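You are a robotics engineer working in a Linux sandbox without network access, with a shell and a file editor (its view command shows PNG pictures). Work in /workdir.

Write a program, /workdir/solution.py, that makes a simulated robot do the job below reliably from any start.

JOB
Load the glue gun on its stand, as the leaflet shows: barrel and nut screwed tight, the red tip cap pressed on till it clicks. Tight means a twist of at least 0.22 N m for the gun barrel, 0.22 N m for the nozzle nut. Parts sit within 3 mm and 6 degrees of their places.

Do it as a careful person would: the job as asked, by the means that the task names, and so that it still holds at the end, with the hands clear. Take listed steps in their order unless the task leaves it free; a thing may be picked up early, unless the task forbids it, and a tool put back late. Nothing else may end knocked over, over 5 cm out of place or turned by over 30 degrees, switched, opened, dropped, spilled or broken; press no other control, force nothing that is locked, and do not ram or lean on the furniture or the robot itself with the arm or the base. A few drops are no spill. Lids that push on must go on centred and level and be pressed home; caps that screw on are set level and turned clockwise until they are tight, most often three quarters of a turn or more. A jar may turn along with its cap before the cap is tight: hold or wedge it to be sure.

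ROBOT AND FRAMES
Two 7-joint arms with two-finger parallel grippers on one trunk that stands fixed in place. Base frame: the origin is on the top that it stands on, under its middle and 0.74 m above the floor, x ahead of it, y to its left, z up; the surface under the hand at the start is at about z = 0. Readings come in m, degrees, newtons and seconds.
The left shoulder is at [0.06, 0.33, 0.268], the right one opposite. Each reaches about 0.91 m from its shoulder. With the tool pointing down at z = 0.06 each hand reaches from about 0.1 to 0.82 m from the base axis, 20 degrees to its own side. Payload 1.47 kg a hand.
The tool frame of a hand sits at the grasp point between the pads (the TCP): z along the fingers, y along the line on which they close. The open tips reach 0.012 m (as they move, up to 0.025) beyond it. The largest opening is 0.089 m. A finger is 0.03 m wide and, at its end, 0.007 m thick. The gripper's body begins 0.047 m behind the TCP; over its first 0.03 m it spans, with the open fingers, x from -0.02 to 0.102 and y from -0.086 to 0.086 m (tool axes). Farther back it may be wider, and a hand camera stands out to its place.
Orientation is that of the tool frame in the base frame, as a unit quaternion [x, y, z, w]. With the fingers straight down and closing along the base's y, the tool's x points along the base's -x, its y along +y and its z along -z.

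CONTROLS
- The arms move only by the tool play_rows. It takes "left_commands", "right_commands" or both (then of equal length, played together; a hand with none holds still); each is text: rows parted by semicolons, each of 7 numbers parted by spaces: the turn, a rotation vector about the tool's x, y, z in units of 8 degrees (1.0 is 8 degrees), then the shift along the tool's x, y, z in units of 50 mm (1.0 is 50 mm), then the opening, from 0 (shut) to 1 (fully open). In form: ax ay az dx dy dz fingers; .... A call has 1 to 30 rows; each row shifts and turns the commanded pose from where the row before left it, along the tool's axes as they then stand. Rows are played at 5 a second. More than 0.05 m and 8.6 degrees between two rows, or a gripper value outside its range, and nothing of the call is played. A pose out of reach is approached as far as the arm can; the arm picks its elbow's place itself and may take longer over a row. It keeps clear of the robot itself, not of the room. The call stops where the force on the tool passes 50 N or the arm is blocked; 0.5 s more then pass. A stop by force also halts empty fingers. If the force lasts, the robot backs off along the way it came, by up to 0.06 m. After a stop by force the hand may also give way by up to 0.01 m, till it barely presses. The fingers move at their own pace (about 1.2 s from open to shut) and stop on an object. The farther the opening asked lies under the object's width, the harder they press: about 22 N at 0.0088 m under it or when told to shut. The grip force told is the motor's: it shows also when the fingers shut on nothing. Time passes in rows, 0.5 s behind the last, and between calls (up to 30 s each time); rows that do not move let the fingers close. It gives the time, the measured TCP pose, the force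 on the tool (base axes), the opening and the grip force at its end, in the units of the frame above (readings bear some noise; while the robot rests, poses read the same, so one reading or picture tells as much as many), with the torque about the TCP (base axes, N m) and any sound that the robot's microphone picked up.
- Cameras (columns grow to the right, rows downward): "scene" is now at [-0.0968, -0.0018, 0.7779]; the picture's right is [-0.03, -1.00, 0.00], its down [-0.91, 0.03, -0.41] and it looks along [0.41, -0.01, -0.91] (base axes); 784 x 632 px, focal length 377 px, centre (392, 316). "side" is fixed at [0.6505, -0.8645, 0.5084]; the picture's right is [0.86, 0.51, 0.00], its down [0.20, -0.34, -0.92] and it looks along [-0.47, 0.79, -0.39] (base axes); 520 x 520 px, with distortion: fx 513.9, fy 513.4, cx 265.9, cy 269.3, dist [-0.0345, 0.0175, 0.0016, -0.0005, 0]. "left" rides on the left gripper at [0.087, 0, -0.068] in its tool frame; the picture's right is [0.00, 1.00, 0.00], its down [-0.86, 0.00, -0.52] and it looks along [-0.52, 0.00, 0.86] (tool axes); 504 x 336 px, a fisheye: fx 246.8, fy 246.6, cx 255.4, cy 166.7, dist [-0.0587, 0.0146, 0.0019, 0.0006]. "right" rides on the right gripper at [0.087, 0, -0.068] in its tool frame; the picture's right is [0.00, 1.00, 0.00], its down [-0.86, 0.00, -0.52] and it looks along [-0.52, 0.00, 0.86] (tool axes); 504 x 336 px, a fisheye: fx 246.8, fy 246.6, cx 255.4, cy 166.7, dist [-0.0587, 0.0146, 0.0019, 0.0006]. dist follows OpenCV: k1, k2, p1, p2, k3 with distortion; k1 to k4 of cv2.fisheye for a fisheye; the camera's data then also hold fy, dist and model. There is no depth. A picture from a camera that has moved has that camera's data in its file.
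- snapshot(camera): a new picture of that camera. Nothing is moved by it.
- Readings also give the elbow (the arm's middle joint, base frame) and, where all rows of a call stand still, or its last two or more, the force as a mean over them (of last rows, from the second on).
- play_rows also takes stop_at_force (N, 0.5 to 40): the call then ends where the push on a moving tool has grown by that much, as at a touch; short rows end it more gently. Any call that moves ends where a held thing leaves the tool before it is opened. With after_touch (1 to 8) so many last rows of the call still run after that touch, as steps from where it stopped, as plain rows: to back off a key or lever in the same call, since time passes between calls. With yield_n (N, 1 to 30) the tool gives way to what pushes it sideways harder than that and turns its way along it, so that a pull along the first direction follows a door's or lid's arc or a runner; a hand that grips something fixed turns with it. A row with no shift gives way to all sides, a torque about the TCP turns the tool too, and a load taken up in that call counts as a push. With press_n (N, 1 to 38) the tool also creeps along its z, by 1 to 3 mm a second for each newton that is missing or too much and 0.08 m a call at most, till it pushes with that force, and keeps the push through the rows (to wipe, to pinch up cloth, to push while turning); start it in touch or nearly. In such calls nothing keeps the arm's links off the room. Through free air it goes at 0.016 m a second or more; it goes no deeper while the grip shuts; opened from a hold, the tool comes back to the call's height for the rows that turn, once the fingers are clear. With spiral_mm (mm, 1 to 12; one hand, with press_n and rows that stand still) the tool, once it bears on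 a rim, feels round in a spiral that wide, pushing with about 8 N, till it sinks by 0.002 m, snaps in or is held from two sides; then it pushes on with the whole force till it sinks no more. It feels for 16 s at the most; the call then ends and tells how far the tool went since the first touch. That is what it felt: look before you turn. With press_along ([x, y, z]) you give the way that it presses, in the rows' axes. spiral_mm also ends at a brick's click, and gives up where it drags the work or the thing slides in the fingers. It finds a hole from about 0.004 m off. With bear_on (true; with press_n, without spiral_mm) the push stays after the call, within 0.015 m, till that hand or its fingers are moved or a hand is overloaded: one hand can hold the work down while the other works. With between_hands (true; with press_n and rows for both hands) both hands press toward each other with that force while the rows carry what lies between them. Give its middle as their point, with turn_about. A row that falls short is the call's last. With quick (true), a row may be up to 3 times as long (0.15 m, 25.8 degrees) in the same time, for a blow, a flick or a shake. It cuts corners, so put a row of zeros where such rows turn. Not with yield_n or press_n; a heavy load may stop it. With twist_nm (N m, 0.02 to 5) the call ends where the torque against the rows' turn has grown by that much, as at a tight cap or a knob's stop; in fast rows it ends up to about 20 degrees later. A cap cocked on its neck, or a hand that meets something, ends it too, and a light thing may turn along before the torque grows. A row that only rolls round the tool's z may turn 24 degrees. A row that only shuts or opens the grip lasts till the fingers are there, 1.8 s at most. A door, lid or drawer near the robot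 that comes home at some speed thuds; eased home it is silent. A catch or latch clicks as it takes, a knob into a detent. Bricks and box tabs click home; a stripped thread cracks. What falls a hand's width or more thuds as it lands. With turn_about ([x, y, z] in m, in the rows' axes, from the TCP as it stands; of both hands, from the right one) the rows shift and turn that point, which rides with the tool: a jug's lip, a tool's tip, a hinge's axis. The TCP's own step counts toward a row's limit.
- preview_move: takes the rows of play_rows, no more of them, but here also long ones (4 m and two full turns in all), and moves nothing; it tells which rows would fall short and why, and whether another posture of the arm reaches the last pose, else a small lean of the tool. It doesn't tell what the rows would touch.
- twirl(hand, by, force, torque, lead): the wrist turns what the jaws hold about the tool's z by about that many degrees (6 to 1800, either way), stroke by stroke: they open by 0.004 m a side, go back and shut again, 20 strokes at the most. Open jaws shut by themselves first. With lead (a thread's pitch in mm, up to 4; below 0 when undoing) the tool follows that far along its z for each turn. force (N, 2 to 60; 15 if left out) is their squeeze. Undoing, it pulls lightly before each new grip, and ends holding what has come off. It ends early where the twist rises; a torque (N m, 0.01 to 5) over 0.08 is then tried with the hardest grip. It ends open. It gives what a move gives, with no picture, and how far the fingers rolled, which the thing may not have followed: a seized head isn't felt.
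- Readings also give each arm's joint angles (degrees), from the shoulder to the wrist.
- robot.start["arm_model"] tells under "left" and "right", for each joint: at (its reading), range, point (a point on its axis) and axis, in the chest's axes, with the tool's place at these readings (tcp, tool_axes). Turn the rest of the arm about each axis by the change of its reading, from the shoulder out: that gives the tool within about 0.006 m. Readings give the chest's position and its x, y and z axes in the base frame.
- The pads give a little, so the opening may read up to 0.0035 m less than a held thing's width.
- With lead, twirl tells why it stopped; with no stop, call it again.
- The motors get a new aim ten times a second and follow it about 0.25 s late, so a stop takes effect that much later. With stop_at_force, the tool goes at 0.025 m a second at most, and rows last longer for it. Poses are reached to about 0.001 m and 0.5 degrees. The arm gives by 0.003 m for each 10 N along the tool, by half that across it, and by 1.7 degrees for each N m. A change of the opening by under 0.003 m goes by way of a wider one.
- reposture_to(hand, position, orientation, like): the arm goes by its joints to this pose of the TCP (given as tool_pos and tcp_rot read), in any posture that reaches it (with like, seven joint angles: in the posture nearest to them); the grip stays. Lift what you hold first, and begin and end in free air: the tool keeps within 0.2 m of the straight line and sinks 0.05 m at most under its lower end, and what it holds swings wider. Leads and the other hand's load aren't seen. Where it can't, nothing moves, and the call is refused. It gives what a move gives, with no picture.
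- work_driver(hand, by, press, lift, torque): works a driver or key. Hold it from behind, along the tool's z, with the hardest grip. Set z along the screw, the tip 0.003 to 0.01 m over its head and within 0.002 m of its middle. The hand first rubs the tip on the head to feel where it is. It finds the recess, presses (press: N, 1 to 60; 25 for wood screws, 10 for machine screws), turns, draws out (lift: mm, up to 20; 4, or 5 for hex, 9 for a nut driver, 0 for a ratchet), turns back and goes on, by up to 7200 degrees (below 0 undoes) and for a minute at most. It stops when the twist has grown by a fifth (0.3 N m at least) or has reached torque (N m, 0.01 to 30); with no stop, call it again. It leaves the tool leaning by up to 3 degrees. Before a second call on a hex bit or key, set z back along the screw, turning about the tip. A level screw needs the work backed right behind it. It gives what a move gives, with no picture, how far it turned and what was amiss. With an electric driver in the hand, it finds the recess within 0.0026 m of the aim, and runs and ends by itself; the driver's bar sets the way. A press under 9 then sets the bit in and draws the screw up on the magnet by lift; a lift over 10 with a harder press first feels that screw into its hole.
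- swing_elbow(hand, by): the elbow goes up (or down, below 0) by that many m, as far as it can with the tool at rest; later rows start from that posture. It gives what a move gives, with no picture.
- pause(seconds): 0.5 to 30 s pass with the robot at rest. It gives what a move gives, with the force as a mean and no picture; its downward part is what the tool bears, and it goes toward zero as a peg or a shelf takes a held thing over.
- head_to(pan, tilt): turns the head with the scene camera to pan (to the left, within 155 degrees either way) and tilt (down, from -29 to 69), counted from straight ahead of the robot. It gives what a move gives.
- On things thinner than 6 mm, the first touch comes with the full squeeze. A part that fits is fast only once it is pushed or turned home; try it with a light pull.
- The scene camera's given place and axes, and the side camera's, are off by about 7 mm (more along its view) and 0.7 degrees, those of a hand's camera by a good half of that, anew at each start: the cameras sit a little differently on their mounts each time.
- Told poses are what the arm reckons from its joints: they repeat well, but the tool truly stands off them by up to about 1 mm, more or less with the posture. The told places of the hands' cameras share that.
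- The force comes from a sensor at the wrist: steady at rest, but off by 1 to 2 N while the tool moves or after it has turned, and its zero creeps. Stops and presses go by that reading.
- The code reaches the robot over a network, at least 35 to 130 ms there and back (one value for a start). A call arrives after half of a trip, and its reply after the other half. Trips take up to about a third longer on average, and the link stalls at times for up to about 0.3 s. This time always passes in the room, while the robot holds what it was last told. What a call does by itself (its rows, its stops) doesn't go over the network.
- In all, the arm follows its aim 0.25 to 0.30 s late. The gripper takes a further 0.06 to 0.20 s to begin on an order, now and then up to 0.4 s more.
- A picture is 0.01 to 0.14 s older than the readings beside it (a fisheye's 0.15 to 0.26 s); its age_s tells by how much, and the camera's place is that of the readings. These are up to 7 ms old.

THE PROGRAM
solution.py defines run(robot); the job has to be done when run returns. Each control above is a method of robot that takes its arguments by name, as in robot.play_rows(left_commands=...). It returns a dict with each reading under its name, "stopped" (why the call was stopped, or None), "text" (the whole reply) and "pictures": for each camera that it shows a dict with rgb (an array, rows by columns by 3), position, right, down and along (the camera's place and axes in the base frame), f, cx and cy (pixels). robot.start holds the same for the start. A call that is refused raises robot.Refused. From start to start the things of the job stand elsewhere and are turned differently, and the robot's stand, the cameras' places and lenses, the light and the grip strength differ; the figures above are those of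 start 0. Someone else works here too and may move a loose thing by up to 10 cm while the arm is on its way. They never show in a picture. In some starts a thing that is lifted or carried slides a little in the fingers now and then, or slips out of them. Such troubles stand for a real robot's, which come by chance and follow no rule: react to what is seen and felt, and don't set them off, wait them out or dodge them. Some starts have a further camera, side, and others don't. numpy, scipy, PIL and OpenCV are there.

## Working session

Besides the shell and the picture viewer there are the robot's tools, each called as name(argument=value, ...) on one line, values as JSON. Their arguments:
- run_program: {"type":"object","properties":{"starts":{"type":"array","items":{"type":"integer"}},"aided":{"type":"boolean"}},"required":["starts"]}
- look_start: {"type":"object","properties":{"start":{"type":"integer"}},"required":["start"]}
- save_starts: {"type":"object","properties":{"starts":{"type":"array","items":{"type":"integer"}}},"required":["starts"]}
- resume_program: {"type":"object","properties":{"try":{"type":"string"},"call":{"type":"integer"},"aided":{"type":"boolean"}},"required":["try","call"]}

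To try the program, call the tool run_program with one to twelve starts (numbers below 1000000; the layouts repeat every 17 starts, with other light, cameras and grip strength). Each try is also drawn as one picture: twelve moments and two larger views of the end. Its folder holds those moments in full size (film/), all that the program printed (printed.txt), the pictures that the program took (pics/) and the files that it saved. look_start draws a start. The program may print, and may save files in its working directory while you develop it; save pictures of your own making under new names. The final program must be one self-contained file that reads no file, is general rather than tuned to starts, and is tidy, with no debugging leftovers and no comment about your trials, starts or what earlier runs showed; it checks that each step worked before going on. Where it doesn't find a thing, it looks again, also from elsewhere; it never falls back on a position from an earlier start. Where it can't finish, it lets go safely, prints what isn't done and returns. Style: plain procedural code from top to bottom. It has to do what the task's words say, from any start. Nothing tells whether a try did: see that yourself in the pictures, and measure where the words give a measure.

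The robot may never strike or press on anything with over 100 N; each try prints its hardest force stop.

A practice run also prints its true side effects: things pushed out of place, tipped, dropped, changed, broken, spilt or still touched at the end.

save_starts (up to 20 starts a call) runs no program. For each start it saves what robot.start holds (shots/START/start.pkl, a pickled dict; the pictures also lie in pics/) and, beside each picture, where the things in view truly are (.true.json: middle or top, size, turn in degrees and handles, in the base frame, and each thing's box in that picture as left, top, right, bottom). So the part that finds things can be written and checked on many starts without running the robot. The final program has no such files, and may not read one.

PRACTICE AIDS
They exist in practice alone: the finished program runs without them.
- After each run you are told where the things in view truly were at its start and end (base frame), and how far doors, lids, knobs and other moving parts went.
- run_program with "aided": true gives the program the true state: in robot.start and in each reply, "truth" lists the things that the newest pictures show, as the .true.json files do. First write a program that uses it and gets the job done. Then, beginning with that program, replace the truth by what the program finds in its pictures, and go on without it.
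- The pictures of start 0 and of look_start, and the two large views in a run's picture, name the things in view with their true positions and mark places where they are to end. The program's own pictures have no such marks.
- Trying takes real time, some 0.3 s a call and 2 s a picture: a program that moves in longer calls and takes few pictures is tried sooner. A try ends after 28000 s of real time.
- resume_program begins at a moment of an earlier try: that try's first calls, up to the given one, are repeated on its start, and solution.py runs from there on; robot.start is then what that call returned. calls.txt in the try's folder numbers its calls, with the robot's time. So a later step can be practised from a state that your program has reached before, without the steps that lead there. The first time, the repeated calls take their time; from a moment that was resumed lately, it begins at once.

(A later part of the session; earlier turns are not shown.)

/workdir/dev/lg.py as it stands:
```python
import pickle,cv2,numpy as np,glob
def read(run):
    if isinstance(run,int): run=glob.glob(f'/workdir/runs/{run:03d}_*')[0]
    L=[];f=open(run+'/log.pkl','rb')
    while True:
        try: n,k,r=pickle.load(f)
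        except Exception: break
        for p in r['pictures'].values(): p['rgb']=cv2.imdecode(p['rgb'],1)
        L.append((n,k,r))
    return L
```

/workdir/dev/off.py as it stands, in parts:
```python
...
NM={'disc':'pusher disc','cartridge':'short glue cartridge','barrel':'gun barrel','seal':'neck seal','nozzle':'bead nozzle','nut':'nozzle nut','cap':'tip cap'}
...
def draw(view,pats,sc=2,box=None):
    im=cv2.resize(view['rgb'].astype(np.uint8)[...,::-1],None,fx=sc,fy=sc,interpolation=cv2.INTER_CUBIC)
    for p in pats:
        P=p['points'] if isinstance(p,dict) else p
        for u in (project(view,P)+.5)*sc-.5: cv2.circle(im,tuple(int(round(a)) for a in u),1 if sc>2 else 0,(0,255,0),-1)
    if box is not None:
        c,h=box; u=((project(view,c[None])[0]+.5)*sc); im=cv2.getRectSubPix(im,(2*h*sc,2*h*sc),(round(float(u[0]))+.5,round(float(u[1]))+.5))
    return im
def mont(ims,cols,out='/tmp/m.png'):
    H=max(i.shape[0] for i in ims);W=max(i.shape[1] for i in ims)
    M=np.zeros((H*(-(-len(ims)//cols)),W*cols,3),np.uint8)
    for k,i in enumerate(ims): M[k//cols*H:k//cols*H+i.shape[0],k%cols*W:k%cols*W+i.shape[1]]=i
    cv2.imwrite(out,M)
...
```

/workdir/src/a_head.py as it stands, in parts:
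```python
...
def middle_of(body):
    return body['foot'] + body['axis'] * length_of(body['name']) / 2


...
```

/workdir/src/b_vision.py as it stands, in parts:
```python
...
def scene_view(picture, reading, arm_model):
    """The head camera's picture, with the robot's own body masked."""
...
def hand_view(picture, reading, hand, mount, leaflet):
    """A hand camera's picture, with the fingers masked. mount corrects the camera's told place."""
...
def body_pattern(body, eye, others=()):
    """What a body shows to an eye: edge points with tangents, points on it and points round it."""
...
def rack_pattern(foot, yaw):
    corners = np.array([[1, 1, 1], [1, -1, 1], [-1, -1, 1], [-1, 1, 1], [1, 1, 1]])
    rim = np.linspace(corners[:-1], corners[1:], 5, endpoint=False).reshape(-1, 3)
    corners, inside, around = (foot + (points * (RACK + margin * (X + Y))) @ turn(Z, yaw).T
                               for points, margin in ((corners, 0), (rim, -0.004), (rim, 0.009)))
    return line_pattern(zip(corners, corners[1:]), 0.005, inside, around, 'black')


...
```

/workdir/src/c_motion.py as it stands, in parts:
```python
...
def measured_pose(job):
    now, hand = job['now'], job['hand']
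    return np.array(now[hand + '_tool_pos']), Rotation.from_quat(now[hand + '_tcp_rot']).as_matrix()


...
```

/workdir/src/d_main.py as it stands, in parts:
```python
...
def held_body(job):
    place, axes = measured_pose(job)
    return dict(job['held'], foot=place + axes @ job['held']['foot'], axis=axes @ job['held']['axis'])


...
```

```bash
cd /workdir && ls runs/010_start3 && grep -v picture runs/010_start3/trace.txt | cut -c1-230 | head -120
```

```text
calls.txt
film
film.png
log.pkl
pics
printed.txt
solution.py
trace.txt
#28 t=65 survey  -> None 
{[431.2 38.1 0.0] yaw:-45 score:0.1776}
{[472.9 -195.2 0.0] yaw:-45.5 score:0.5964}
{left:{[280.7 -115.3 0.0] yaw:134.9} right:{[281.1 -114.8 0.0] yaw:135}}
{left:[-2.6 -0.4 -4.1 -1.2 -6.5 1.2] right:[0.3 2.0 -3.3 4.4 -10.2 -1.8]}
{disc [346.1 27.8 0.0] score:1.044}
{cap [565.9 -136.6 0.0] score:0.7805}
{nut [385.8 -264.9 0.0] score:1.047}
{seal [459.9 -181.0 24.0] score:0.8384}
{cartridge [247.5 112.6 0.0] score:1.078}
{barrel [150.7 -19.0 0.0] score:0.8197}
{nozzle [503.4 -343.5 0.0] score:0.7262} cpu 17
#29 t=65 choose  -> <right [346.0 28.0 27.0] roll 50 pitch 0 cost 1.4 room 22>  cpu 0
#32 t=80 choose  -> <right [347.0 28.0 27.0] roll 50 pitch 0 cost 1.4 room 21>  cpu 0
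    #36 t=89 play_rows {'stop_at_force': 5} [348.5 26.2 27.2] F [-0.1, -0.1, 0.2] w 0.0476 0.2 None  
#37 t=90 take  disc -> True | held {disc [2.3 -0.0 27.3] axis:[-1.8 0.0 -1000.0]} cpu 3
#38 t=90 choose  -> <right [279.0 -116.0 79.0] roll -0 pitch 0 cost 0.5 room 60>  cpu 0
    #39 t=93 play_rows {} [299.2 -75.9 149.5] F [-0.3, -0.3, -0.5] w 0.0 23.1 stopped in row 11 (right hand): the held thing left the tool; the commanded pose is now th HEARD thud 
#43 t=104 settle  {disc [307.0 -44.0 0.0] score:1.15} -> {disc [307.0 -44.0 0.0] score:1.15}  cpu 1
#43 t=104 inspect  disc [299.2 -75.9 149.5] -> True {disc [307.0 -44.0 0.0] score:1.15} cpu 2
#44 t=104 choose  -> <right [312.0 -39.0 27.0] roll 0 pitch 0 cost 6.4 room 6>  cpu 0
#47 t=112 choose  -> <right [312.0 -39.0 27.0] roll 0 pitch 0 cost 6.3 room 6>  cpu 0
    #51 t=120 play_rows {'stop_at_force': 5} [313.0 -39.8 26.7] F [0.1, -0.1, -0.1] w 0.0479 0.0 None  
#52 t=122 take  disc -> True | held {disc [-6.7 0.0 26.9] axis:[-2.8 -0.0 -1000.0]} cpu 3
#53 t=122 choose  -> <right [286.0 -110.0 79.0] roll 0 pitch 0 cost 0.5 room 62>  cpu 0
#55 t=125 check_hold  -> True | held {disc [-6.7 0.0 26.7] axis:[-72.6 0.0 -997.4] score:1.115} cpu 0
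#56 t=125 choose  -> <right [290.0 -314.0 26.0] roll -0 pitch 4 cost 2.5 room 43>  cpu 0
    #58 t=133 play_rows {'stop_at_force': 3} [290.5 -314.1 27.3] F [-0.1, 0.2, 0.6] w 0.0343 28.3 stopped in row 18 (right hand): the force on the tool changed by as much as was asked; the  
#60 t=135 put_down  -> [281.9 -314.7 9.7]  cpu 0
#64 t=146 settle  {disc [282.3 -315.4 0.0] score:1.216} -> {disc [282.3 -315.4 0.0] score:1.216}  cpu 1
#64 t=146 inspect  disc [281.9 -314.7 9.7] -> True {disc [282.3 -315.4 0.0] score:1.216} cpu 1
#65 t=146 choose  -> <right [282.0 -315.0 27.0] roll 30 pitch 0 cost 0.6 room 52>  cpu 0
#68 t=152 choose  -> <right [282.0 -315.0 27.0] roll 30 pitch 0 cost 0.6 room 52>  cpu 0
    #72 t=160 play_rows {'stop_at_force': 5} [281.3 -314.8 27.8] F [-0.2, -0.1, 0.0] w 0.0483 0.0 None  
#73 t=162 take  disc -> True | held {disc [1.3 0.0 27.8] axis:[1.3 0.0 -1000.0]} cpu 3
#74 t=162 choose  -> <right [280.0 -116.0 80.0] roll 0 pitch 0 cost 0.5 room 61>  cpu 0
#76 t=165 check_hold  -> True | held {disc [1.0 -0.0 27.8] axis:[1.3 -0.0 -1000.0] score:0.9585} cpu 0
    #77 t=166 play_rows {'stop_at_force': 4} [279.6 -115.2 97.1] F [0.1, 0.1, 0.1] w 0.0343 27.6 None  
    #78 t=169 play_rows {'stop_at_force': 8} [280.0 -115.1 79.7] F [-1.1, -1.5, 4.5] w 0.034 28.1 None  
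#78 t=169 lower_home  -> True  cpu 0
#81 t=172 height_on_gun  disc -> -0.001511  cpu 0
#81 t=172 do_step  disc -> None  cpu 13
#82 t=172 choose  -> <right [247.0 113.0 70.0] roll 30 pitch 0 cost 0.6 room 49>  cpu 0
#85 t=179 choose  -> <right [247.0 111.0 70.0] roll 30 pitch 0 cost 0.6 room 50>  cpu 0
    #89 t=191 play_rows {'stop_at_force': 5} [246.4 110.9 70.7] F [0.0, -0.1, 0.1] w 0.053 0.0 None  
#90 t=193 take  cartridge -> True | held {cartridge [0.4 0.0 71.1] axis:[1.7 -0.0 -1000.0]} cpu 7
#91 t=193 choose  -> <right [281.0 -115.0 123.0] roll 0 pitch 0 cost 0.4 room 70>  cpu 0
#93 t=196 check_hold  -> True | held {cartridge [0.1 0.0 71.1] axis:[1.7 -0.0 -1000.0] score:0.8818} cpu 0
    #94 t=198 play_rows {'stop_at_force': 4} [280.5 -115.6 145.3] F [0.0, 0.1, -1.2] w 0.0391 27.0 None  
    #95 t=202 play_rows {'stop_at_force': 8} [281.1 -114.9 123.1] F [-1.3, -0.9, 4.4] w 0.0391 27.4 None  
#95 t=202 lower_home  -> True  cpu 0
#98 t=205 height_on_gun  cartridge -> -0.0001734  cpu 0
#98 t=205 do_step  cartridge -> None  cpu 8
#99 t=205 choose  -> <right [156.0 3.0 82.0] roll -40 pitch 0 cost 0.7 room 42>  cpu 0
#101 t=211 take  barrel -> False | held None cpu 3
#105 t=220 settle  {barrel [151.1 -18.8 0.0] score:1.061} -> {barrel [151.1 -18.8 0.0] score:1.061}  cpu 1
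#105 t=220 inspect  barrel [156.2 2.8 49.9] -> True {barrel [151.1 -18.8 0.0] score:1.061} cpu 4
#106 t=220 choose  -> <right [151.0 -19.0 82.0] roll -50 pitch 0 cost 0.8 room 42>  cpu 0
#109 t=232 choose  -> <right [151.0 -19.0 82.0] roll -50 pitch 0 cost 0.8 room 42>  cpu 0
    #113 t=242 play_rows {'stop_at_force': 5} [150.2 -18.8 83.6] F [0.3, 0.2, 0.0] w 0.0656 0.0 None  
#114 t=244 take  barrel -> True | held {barrel [0.4 0.0 83.8] axis:[-1.1 -0.0 -1000.0]} cpu 6
#115 t=244 choose  -> <right [281.0 -115.0 125.0] roll 0 pitch 0 cost 0.3 room 107>  cpu 0
#117 t=248 check_hold  -> True | held {barrel [-0.0 0.0 83.8] axis:[-1.1 0.0 -1000.0] score:1.066} cpu 0
    #118 t=249 play_rows {'stop_at_force': 4} [280.4 -115.7 242.8] F [-0.1, -0.3, -0.9] w 0.0517 27.5 None  
    #119 t=256 play_rows {'stop_at_force': 8} [280.7 -115.1 131.0] F [0.2, 0.0, 1.4] w 0.0517 27.4 None  
#119 t=256 lower_home  -> True  cpu 0
    #120 t=309 twirl {'hand': 'right', 'by': 900, 'force': 20, 'torque': 0.3, 'lead': 2} [280.8 -114.8 126.3] F [0.5, 1.1, 1.2] w 0.0653 0.0 None  900.0
    #121 t=334 twirl {'hand': 'right', 'by': 900, 'force': 20, 'torque': 0.3, 'lead': 2} [281.1 -114.7 125.5] F [0.3, 0.1, 0.1] w 0.0656 0.1 the twist at the wrist rose to the torque asked for  154.0
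#121 t=334 screw_tight  barrel -> True  cpu 0
#124 t=337 height_on_gun  barrel -> -0.0004235  cpu 0
#124 t=337 do_step  barrel -> None  cpu 13
#125 t=337 choose  -> <right [461.0 -181.0 54.0] roll -60 pitch -25 cost 20.6 room 2>  cpu 0
#131 t=350 settle  {seal [458.4 -179.8 24.0] score:1.134} -> {seal [459.4 -179.6 24.5] score:0.9757}  cpu 2
#132 t=350 choose  -> <right [460.0 -180.0 55.0] roll -60 pitch -25 cost 28.8 room 1>  cpu 0
    #136 t=362 play_rows {'stop_at_force': 5} [460.6 -180.2 55.1] F [0.1, 0.1, -0.2] w 0.0357 0.1 None  
#137 t=363 take  seal -> True | held {seal [-14.2 0.0 27.0] axis:[422.0 0.0 -906.6]} cpu 4
#138 t=363 choose  -> <right [164.0 98.0 32.0] roll -0 pitch 0 cost 1.9 room 54>  cpu 0
    #140 t=373 play_rows {'stop_at_force': 3} [164.3 97.3 32.0] F [-0.1, 0.1, 0.3] w 0.0211 28.7 stopped in row 18 (right hand): the force on the tool changed by as much as was asked; the  
#142 t=376 put_down  -> [161.2 84.5 7.2]  cpu 0
#146 t=386 settle  {seal [160.6 82.6 0.0] score:1.042} -> {seal [160.5 82.3 -1.7] score:1.063}  cpu 1
#146 t=386 inspect  seal [161.2 84.5 7.2] -> True {seal [160.5 82.3 -1.7] score:1.063} cpu 1
#147 t=386 choose  -> <right [160.0 82.0 24.0] roll -0 pitch 0 cost 0.6 room 47>  cpu 0
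#153 t=404 settle  {seal [160.7 82.3 -1.7] score:1.058} -> {seal [161.8 81.9 -0.8] score:0.9845}  cpu 1
#154 t=404 choose  -> <right [162.0 82.0 25.0] roll 0 pitch 0 cost 0.6 room 48>  cpu 0
    #158 t=414 play_rows {'stop_at_force': 5} [159.9 82.2 25.1] F [-0.3, -0.1, 0.2] w 0.0357 0.1 None  
#159 t=416 take  seal -> True | held {seal [-0.5 -0.0 26.1] axis:[-2.1 0.0 -1000.0]} cpu 4
#160 t=416 choose  -> <right [281.0 -114.0 167.0] roll -0 pitch 0 cost 0.2 room 131>  cpu 0
#162 t=419 check_hold  -> True | held {seal [5.1 0.0 18.1] axis:[239.9 0.0 -970.8] score:0.831} cpu 0
#163 t=419 choose  -> <right [160.0 80.0 25.0] roll 0 pitch 0 cost 1.9 room 48>  cpu 0
    #165 t=428 play_rows {'stop_at_force': 3} [160.0 80.4 25.1] F [-0.3, 0.0, 0.3] w 0.0211 28.0 stopped in row 19 (right hand): the force on the tool changed by as much as was asked; the  
#167 t=430 put_down  -> [161.4 85.9 9.4]  cpu 0
#171 t=441 settle  {seal [160.2 80.3 0.0] score:1.047} -> {seal [160.2 80.2 -1.1] score:1.055}  cpu 1
#171 t=441 inspect  seal [161.4 85.9 9.4] -> True {seal [160.2 80.2 -1.1] score:1.055} cpu 1
#172 t=441 choose  -> <right [160.0 80.0 25.0] roll -0 pitch 0 cost 0.6 room 48>  cpu 0
#178 t=459 settle  {seal [160.2 80.4 -1.1] score:1.004} -> {seal [161.4 80.3 -0.7] score:0.9869}  cpu 1
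#179 t=459 choose  -> <right [161.0 80.0 25.0] roll -0 pitch 0 cost 0.6 room 48>  cpu 0
    #183 t=468 play_rows {'stop_at_force': 5} [159.9 78.6 24.8] F [-0.1, -0.2, 0.0] w 0.0354 0.0 None  
#184 t=470 take  seal -> True | held {seal [0.5 0.0 25.7] axis:[0.0 0.0 -1000.0]} cpu 3
#185 t=470 choose  -> <right [281.0 -115.0 167.0] roll 0 pitch 0 cost 0.2 room 131>  cpu 0
#187 t=473 check_hold  -> True | held {seal [1.2 -0.0 25.7] axis:[-0.0 -0.0 -1000.0] score:0.7031} cpu 0
    #188 t=475 play_rows {'stop_at_force': 4} [280.0 -116.7 184.6] F [0.0, -0.1, 0.0] w 0.0211 27.8 None  
    #189 t=478 play_rows {'stop_at_force': 8} [279.8 -115.3 166.0] F [-1.3, -0.3, 5.2] w 0.0211 28.1 None  
#189 t=478 lower_home  -> True  cpu 0
#192 t=481 height_on_gun  seal -> 8.704e-05  cpu 0
#192 t=481 do_step  seal -> None  cpu 15
#193 t=481 choose  -> <right [501.0 -221.0 43.0] roll -50 pitch 0 cost 40.6 room -3>  cpu 0
#195 t=488 take  nozzle -> False | held None cpu 2
#199 t=497 settle  {nozzle [503.4 -343.4 0.0] score:0.9086} -> {nozzle [503.4 -343.5 0.0] score:0.9091}  cpu 1
#199 t=497 inspect  nozzle [501.2 -221.3 33.5] -> True {nozzle [503.4 -343.5 0.0] score:0.9091} cpu 2
#200 t=497 choose  -> <right [503.0 -344.0 43.0] roll -60 pitch 0 cost 0.6 room 65>  cpu 0
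#203 t=507 choose  -> <right [504.0 -344.0 43.0] roll -60 pitch 0 cost 0.5 room 65>  cpu 0
    #207 t=517 play_rows {'stop_at_force': 5} [504.0 -343.1 43.1] F [0.1, 0.0, 0.1] w 0.0255 0.0 None  
#208 t=519 take  nozzle -> True | held {nozzle [-0.6 0.0 43.3] axis:[1.7 -0.0 -1000.0]} cpu 4
#209 t=519 choose  -> <right [282.0 -114.0 190.0] roll 0 pitch 0 cost 0.2 room 144>  cpu 0
#211 t=524 check_hold  -> True | held {nozzle [3.9 0.0 72.3] axis:[106.2 -0.0 -994.3] score:0.6816} cpu 0
#212 t=524 choose  -> <right [203.0 74.0 72.0] roll 31 pitch -6 cost 1.8 room 92>  cpu 0
    #214 t=533 play_rows {'stop_at_force': 3} [203.0 73.6 65.1] F [0.0, -0.2, 0.0] w 0.0122 28.3 None  
#216 t=536 put_down  -> [200.9 85.0 27.1]  cpu 0
#220 t=547 settle  {nozzle [198.7 95.1 10.9] axis:[0.0 992.5 -121.9] score:0.903} -> {nozzle [201.2 95.2 10.9] axis:[-77.9 989.5 -121.9] score:1.098}  cpu 1
#220 t=547 inspect  nozzle [200.9 85.0 27.1] -> True {nozzle [201.2 95.2 10.9] axis:[-77.9 989.5 -121.9] score:1.098} cpu 8
```

```bash
cd /workdir && cat > dev/full.py <<'EOF'
import sys,pickle,json,glob,os,time
sys.path.insert(0,'/workdir/dev')
exec(open('/workdir/dev/off.py').read())
for f in ('c_motion','d_main'):
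    exec(compile(open(f'/workdir/src/{f}.py').read(),f'/workdir/src/{f}.py','exec'))
def at(L,i):
    """job state, reading and truth at call i"""
    now=L[0][2];T={t['name']:t for t in now.get('truth',[])}
    for n,k,r in L[1:i+1]:
        if 'left_tool_pos' in r: now=r
        T.update({t['name']:t for t in r.get('truth',[])})
    job=dict(L[i][2]['job'],now=now)
    return job,T
def view_at(L,i):
    job,T=at(L,i); n,k,r=L[i]; c=k['camera']
    if c=='scene':
        v=scene_view(r['pictures'][c],job['now'],L[0][2]['arm_model']); return dict(v,eye=v['eye']+job['head error'])
    return hand_view(r['pictures'][c],job['now'],c,job['mount'].get(c,np.zeros(6)),job['leaflet'])
def run_dir(r,s=None):
    return glob.glob(f'/workdir/runs/{r:03d}_start{"*" if s is None else s}')[0]
EOF
cat > /tmp/a.py <<'EOF'
exec(open('/workdir/dev/full.py').read())
L=read(10)
ims=[]
for i,(n,k,r) in enumerate(L):
    if n=='snapshot' and r['job']['held'] and i<260:
        job,T=at(L,i); b=held_body(job); t=T[NM[b['name']]]
        job2=dict(L[i+1][2]['job'],now=job['now']); b2=held_body(job2) if job2['held'] else b
        p,A=measured_pose(job)
        print(i,b['name'],'expected',(middle_of(b)-p)@A*1000,'seen',(middle_of(b2)-p)@A*1000,'true',(np.array(t['centre'])-p)@A*1000,{a:c for a,c in t.items() if a not in('name','centre','box')})
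        v=view_at(L,i)
        ims.append(draw(v,[body_pattern(b2,v['eye'])],3,(p+0.0*Z,70)))
mont(ims,4)
EOF
OMP_NUM_THREADS=1 python3 /tmp/a.py
```

```text
55 disc expected [-6.74  0.   18.42] seen [-7.3   0.   18.22] true [-7.21 -0.04 17.7 ] {'size': [0.035, 0.035, 0.018], 'yaw': -55.0, 'tilt': 0, 'foot_top_z': [0.084, 0.102]}
76 disc expected [ 1.27 -0.   19.3 ] seen [ 1.02 -0.   19.3 ] true [ 1.47  0.37 18.6 ] {'size': [0.035, 0.035, 0.018], 'yaw': -85.0, 'tilt': 0, 'foot_top_z': [0.085, 0.103]}
93 cartridge expected [ 0.46 -0.   20.1 ] seen [ 0.21 -0.   20.1 ] true [ 0.94 -0.16 20.3 ] {'size': [0.04, 0.04, 0.102], 'yaw': -14.0, 'tilt': 0, 'foot_top_z': [0.09, 0.193]}
117 barrel expected [ 0.33  0.   33.95] seen [-0.09 -0.   33.95] true [ 0.94  0.66 34.2 ] {'size': [0.054, 0.054, 0.1], 'yaw': -164.0, 'tilt': 0, 'foot_top_z': [0.175, 0.276]}
162 seal expected [-0.55  0.   23.55] seen [ 5.73  0.   15.65] true [ 0.88  0.23 21.6 ] {'size': [0.022, 0.022, 0.006], 'yaw': 29.0, 'tilt': 3, 'foot_top_z': [0.175, 0.183]}
187 seal expected [ 0.47 -0.   23.17] seen [ 1.22 -0.   23.17] true [ 1.3 -0.2 21.2] {'size': [0.022, 0.022, 0.006], 'yaw': 29.0, 'tilt': 1, 'foot_top_z': [0.176, 0.182]}
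211 nozzle expected [-0.52  0.    9.8 ] seen [ 7.43  0.   39.03] true [0.09 0.52 9.2 ] {'size': [0.022, 0.022, 0.068], 'yaw': 130.0, 'tilt': 0, 'foot_top_z': [0.174, 0.242]}
```

View /tmp/m.png

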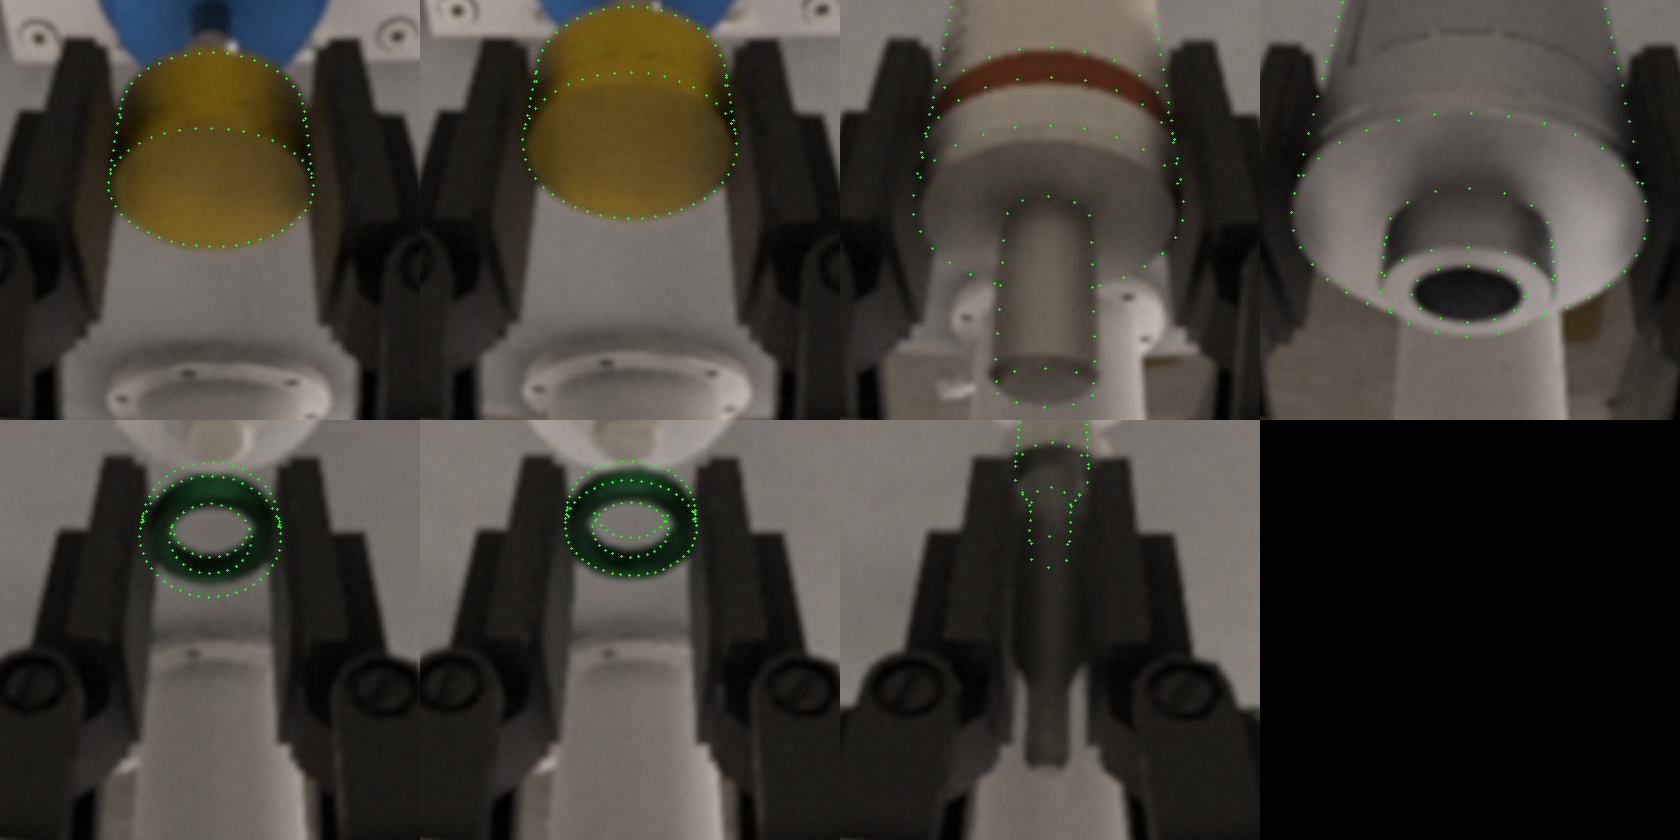

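```bash
cd /workdir && cat > /tmp/a.py <<'EOF'
exec(open('/workdir/dev/full.py').read())
L=read(10)
for i,(n,k,r) in enumerate(L[:125]):
    if i>26 and n in('play_rows','reposture_to','twirl'):
        job,T=at(L,i); p,A=measured_pose(job); q,B=L[i+1][2]['job']['aim']
        rows=k.get('right_commands','').count(';')+1
        print(i,n,rows,{a:b for a,b in k.items() if 'comm' not in a and n=='play_rows'},'t',r['time'],p*1000,'err',(p-q)*1000,Rotation.from_matrix(A@B.T).as_rotvec(degrees=True))
EOF
OMP_NUM_THREADS=1 python3 /tmp/a.py | head -70
```

```text
27 play_rows 13 {} t 65.4 [ 270.9 -112.2  249.8] err [ 0.21 -1.02 -0.2 ] [-0.01 -0.11 -0.09]
30 play_rows 12 {} t 79.7 [347.1  26.2 199.9] err [ 0.99 -1.61 -0.1 ] [-0.06 -0.25 -0.13]
33 play_rows 14 {} t 86.0 [348.5  26.   51.8] err [ 1.5  -2.   -0.09] [-0.07 -0.09 -0.13]
35 play_rows 1 {} t 87.0 [348.4  26.   52. ] err [ 1.4  -2.    0.11] [-0.06 -0.25 -0.13]
36 play_rows 2 {'stop_at_force': 5} t 88.8 [348.5  26.2  27.2] err [ 1.5 -1.8  0.2] [-0.06 -0.25 -0.13]
37 play_rows 1 {} t 90.3 [348.5  26.2  27.3] err [ 1.5 -1.8  0.3] [-0.06 -0.25 -0.13]
39 play_rows 13 {} t 93.0 [299.2 -75.9 149.5] err [0. 0. 0.] [0. 0. 0.]
40 play_rows 19 {} t 97.4 [299.5 -76.4 160.1] err [ 0.3 -0.5  0.1] [ 0.11 -0.02 -0.05]
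42 play_rows 27 {} t 103.6 [299.4 -75.9 159.9] err [ 0.2  0.  -0.1] [-0.06 -0.1  -0.07]
45 play_rows 19 {} t 111.5 [307.  -44.3 200.4] err [-0.02 -0.28  0.4 ] [ 0.01  0.26 -0.12]
48 play_rows 14 {} t 117.4 [311.8 -39.3  51.8] err [-0.2  -0.3  -0.09] [0.01 0.26 0.02]
50 play_rows 1 {} t 118.3 [313.2 -39.6  52. ] err [ 0.2  -0.6   0.11] [0.01 0.26 0.02]
51 play_rows 2 {'stop_at_force': 5} t 120.2 [313.  -39.8  26.7] err [ 0.  -0.8 -0.3] [0.01 0.26 0.02]
52 play_rows 1 {} t 121.6 [313.  -39.8  26.9] err [ 0.  -0.8 -0.1] [0.01 0.26 0.02]
54 play_rows 13 {} t 124.9 [ 286.2 -110.   110.7] err [ 0.2  0.  -0.3] [ 0.   -0.   -0.08]
57 play_rows 13 {} t 128.8 [ 290.  -314.7   50.7] err [ 0.  -0.7 -0.3] [-0.09  0.08 -0.04]
58 play_rows 22 {'stop_at_force': 3} t 133.0 [ 290.5 -314.1   27.3] err [0. 0. 0.] [0. 0. 0.]
59 play_rows 1 {} t 134.2 [ 290.6 -314.2   27.2] err [ 0.1 -0.1 -0.1] [0. 0. 0.]
60 play_rows 3 {} t 135.4 [ 290.  -314.2   56.6] err [-0.5 -0.1  0.3] [ 0.   -0.11  0.  ]
61 play_rows 21 {} t 140.2 [ 281.3 -315.1  160.6] err [-0.59 -0.39  0.6 ] [ 0.25 -0.03  0.3 ]
63 play_rows 27 {} t 146.4 [ 281.4 -315.   161.1] err [-0.49 -0.29  1.1 ] [ 0.25  0.05 -0.04]
66 play_rows 11 {} t 151.9 [ 281.9 -315.3  200.7] err [-0.41  0.11  0.7 ] [-0.08 -0.14 -0.18]
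69 play_rows 14 {} t 157.5 [ 281.1 -314.8   52.4] err [-0.9   0.2   0.51] [ 0.   -0.   -0.23]
71 play_rows 1 {} t 158.5 [ 281.2 -314.8   52.4] err [-0.8   0.2   0.51] [-0.08 -0.14 -0.37]
72 play_rows 2 {'stop_at_force': 5} t 160.3 [ 281.3 -314.8   27.8] err [-0.7  0.2  0.8] [-0.08 -0.14 -0.37]
73 play_rows 1 {} t 161.5 [ 281.2 -314.8   27.8] err [-0.8  0.2  0.8] [-0.08 -0.14 -0.37]
75 play_rows 13 {} t 164.9 [ 279.7 -115.8  112.6] err [-0.3  0.2  0.6] [0.11 0.04 0.18]
77 play_rows 2 {'stop_at_force': 4} t 166.5 [ 279.6 -115.2   97.1] err [-0.4 -0.2  1.1] [0.06 0.15 0.18]
78 play_rows 11 {'stop_at_force': 8} t 169.4 [ 280.  -115.1   79.7] err [ 0.  -0.1  2.7] [ 0.   -0.    0.18]
79 play_rows 1 {} t 171.0 [ 279.9 -115.1   79.6] err [-0.1 -0.1  2.6] [-0.04  0.11  0.18]
80 play_rows 3 {} t 172.2 [ 280.  -115.   106.5] err [0.  0.  0.5] [ 0.   -0.    0.18]
83 play_rows 13 {} t 179.0 [247.7 112.7 201.3] err [0.25 0.14 1.3 ] [ 0.07  0.25 -0.  ]
86 play_rows 12 {} t 186.8 [247.  110.4 137.1] err [ 0.   -0.6   1.08] [-0.01  0.16 -0.02]
88 play_rows 1 {} t 187.8 [246.9 110.4 137.3] err [-0.1  -0.6   1.28] [ 0.07  0.25 -0.02]
89 play_rows 3 {'stop_at_force': 5} t 191.2 [246.4 110.9  70.7] err [-0.6 -0.1  0.7] [-0.01  0.16 -0.02]
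90 play_rows 1 {} t 193.2 [247.1 111.   71.1] err [0.1 0.  1.1] [ 0.07  0.25 -0.02]
92 play_rows 13 {} t 196.5 [ 280.5 -115.7  161.3] err [-0.5 -0.7  0.3] [-0.19  0.17 -0.08]
94 play_rows 2 {'stop_at_force': 4} t 198.2 [ 280.5 -115.6  145.3] err [-0.5 -0.6  0.3] [ 0.32  0.13 -0.08]
95 play_rows 14 {'stop_at_force': 8} t 201.6 [ 281.1 -114.9  123.1] err [0.1 0.1 3.1] [ 0.21  0.09 -0.08]
96 play_rows 1 {} t 203.2 [ 281.1 -115.   123.1] err [0.1 0.  3.1] [ 0.21  0.09 -0.08]
97 play_rows 5 {} t 204.9 [ 279.8 -115.4  192.1] err [-1.2 -0.4  1.1] [ 0.21  0.09 -0.08]
100 play_rows 11 {} t 210.7 [155.4   2.6 201.5] err [-0.75 -0.19  1.5 ] [0.11 0.03 0.09]
102 play_rows 11 {} t 213.6 [155.5   2.9 161.8] err [-0.65  0.11  1.8 ] [ 0.12 -0.11 -0.33]
104 play_rows 27 {} t 219.8 [156.    2.5 161.4] err [-0.15 -0.29  1.4 ] [ 0.18  0.18 -0.25]
107 play_rows 19 {} t 231.5 [150.4 -19.3 201.1] err [-0.67 -0.5   1.1 ] [ 0.2   0.16 -0.26]
110 play_rows 12 {} t 238.5 [150.4 -19.6 132.8] err [-0.6  -0.6   1.54] [ 0.2   0.16 -0.11]
112 play_rows 1 {} t 239.4 [150.5 -19.1 132.7] err [-0.5  -0.1   1.44] [ 0.2   0.16 -0.11]
113 play_rows 3 {'stop_at_force': 5} t 242.2 [150.2 -18.8  83.6] err [-0.8  0.2  1.6] [ 0.2   0.16 -0.11]
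114 play_rows 1 {} t 244.2 [150.2 -18.7  83.8] err [-0.8  0.3  1.8] [ 0.2   0.16 -0.11]
116 play_rows 14 {} t 247.7 [ 280.8 -115.2  259.2] err [-0.2 -0.2  1.2] [ 0.04 -0.11 -0.18]
118 play_rows 2 {'stop_at_force': 4} t 249.4 [ 280.4 -115.7  242.8] err [-0.6 -0.7  0.8] [ 0.04 -0.11 -0.18]
119 play_rows 30 {'stop_at_force': 8} t 256.0 [ 280.7 -115.1  131. ] err [-0.3 -0.1  3. ] [ 0.   -0.   -0.18]
120 twirl 1 {} t 309.0 [ 280.8 -114.8  126.3] err [0. 0. 0.] [0. 0. 0.]
121 twirl 1 {} t 334.2 [ 281.1 -114.7  125.5] err [0. 0. 0.] [0. 0. 0.]
122 play_rows 1 {} t 335.4 [ 281.1 -114.7  125.5] err [0. 0. 0.] [0. 0. 0.]
123 play_rows 4 {} t 336.8 [ 280.6 -114.3  180.6] err [-0.5  0.4  0.4] [-0.16 -0.03 -0.  ]
```

```bash
cd /workdir && cat > /tmp/a.py <<'EOF'
exec(open('/workdir/dev/full.py').read())
L=read(10)
ims=[]
for i in (127,129,131,134):
    while L[i][0]!='snapshot': i+=1
    job,T=at(L,i); v=view_at(L,i); r=job['rack']
    ims.append(draw(v,[rack_pattern(r['foot'],r['yaw'])],3,(r['foot']+0.01*Z,110)))
print(T.keys()); print(T.get('leaflet'))
for k,t in T.items():
    if k not in NM.values(): print(t)
mont(ims,2)
EOF
OMP_NUM_THREADS=1 python3 /tmp/a.py
```

```text
dict_keys(['pusher disc', 'short glue cartridge', 'neck seal', 'bead nozzle', 'gun barrel', 'nozzle nut', 'tip cap', 'leaflet'])
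{'name': 'leaflet', 'centre': [0.5, 0.104, 0.133], 'size': [0.42, 0.193, 0.265], 'yaw': -45.0, 'tilt': 0, 'foot_top_z': [0.0, 0.265]}
{'name': 'leaflet', 'centre': [0.5, 0.104, 0.133], 'size': [0.42, 0.193, 0.265], 'yaw': -45.0, 'tilt': 0, 'foot_top_z': [0.0, 0.265]}
```

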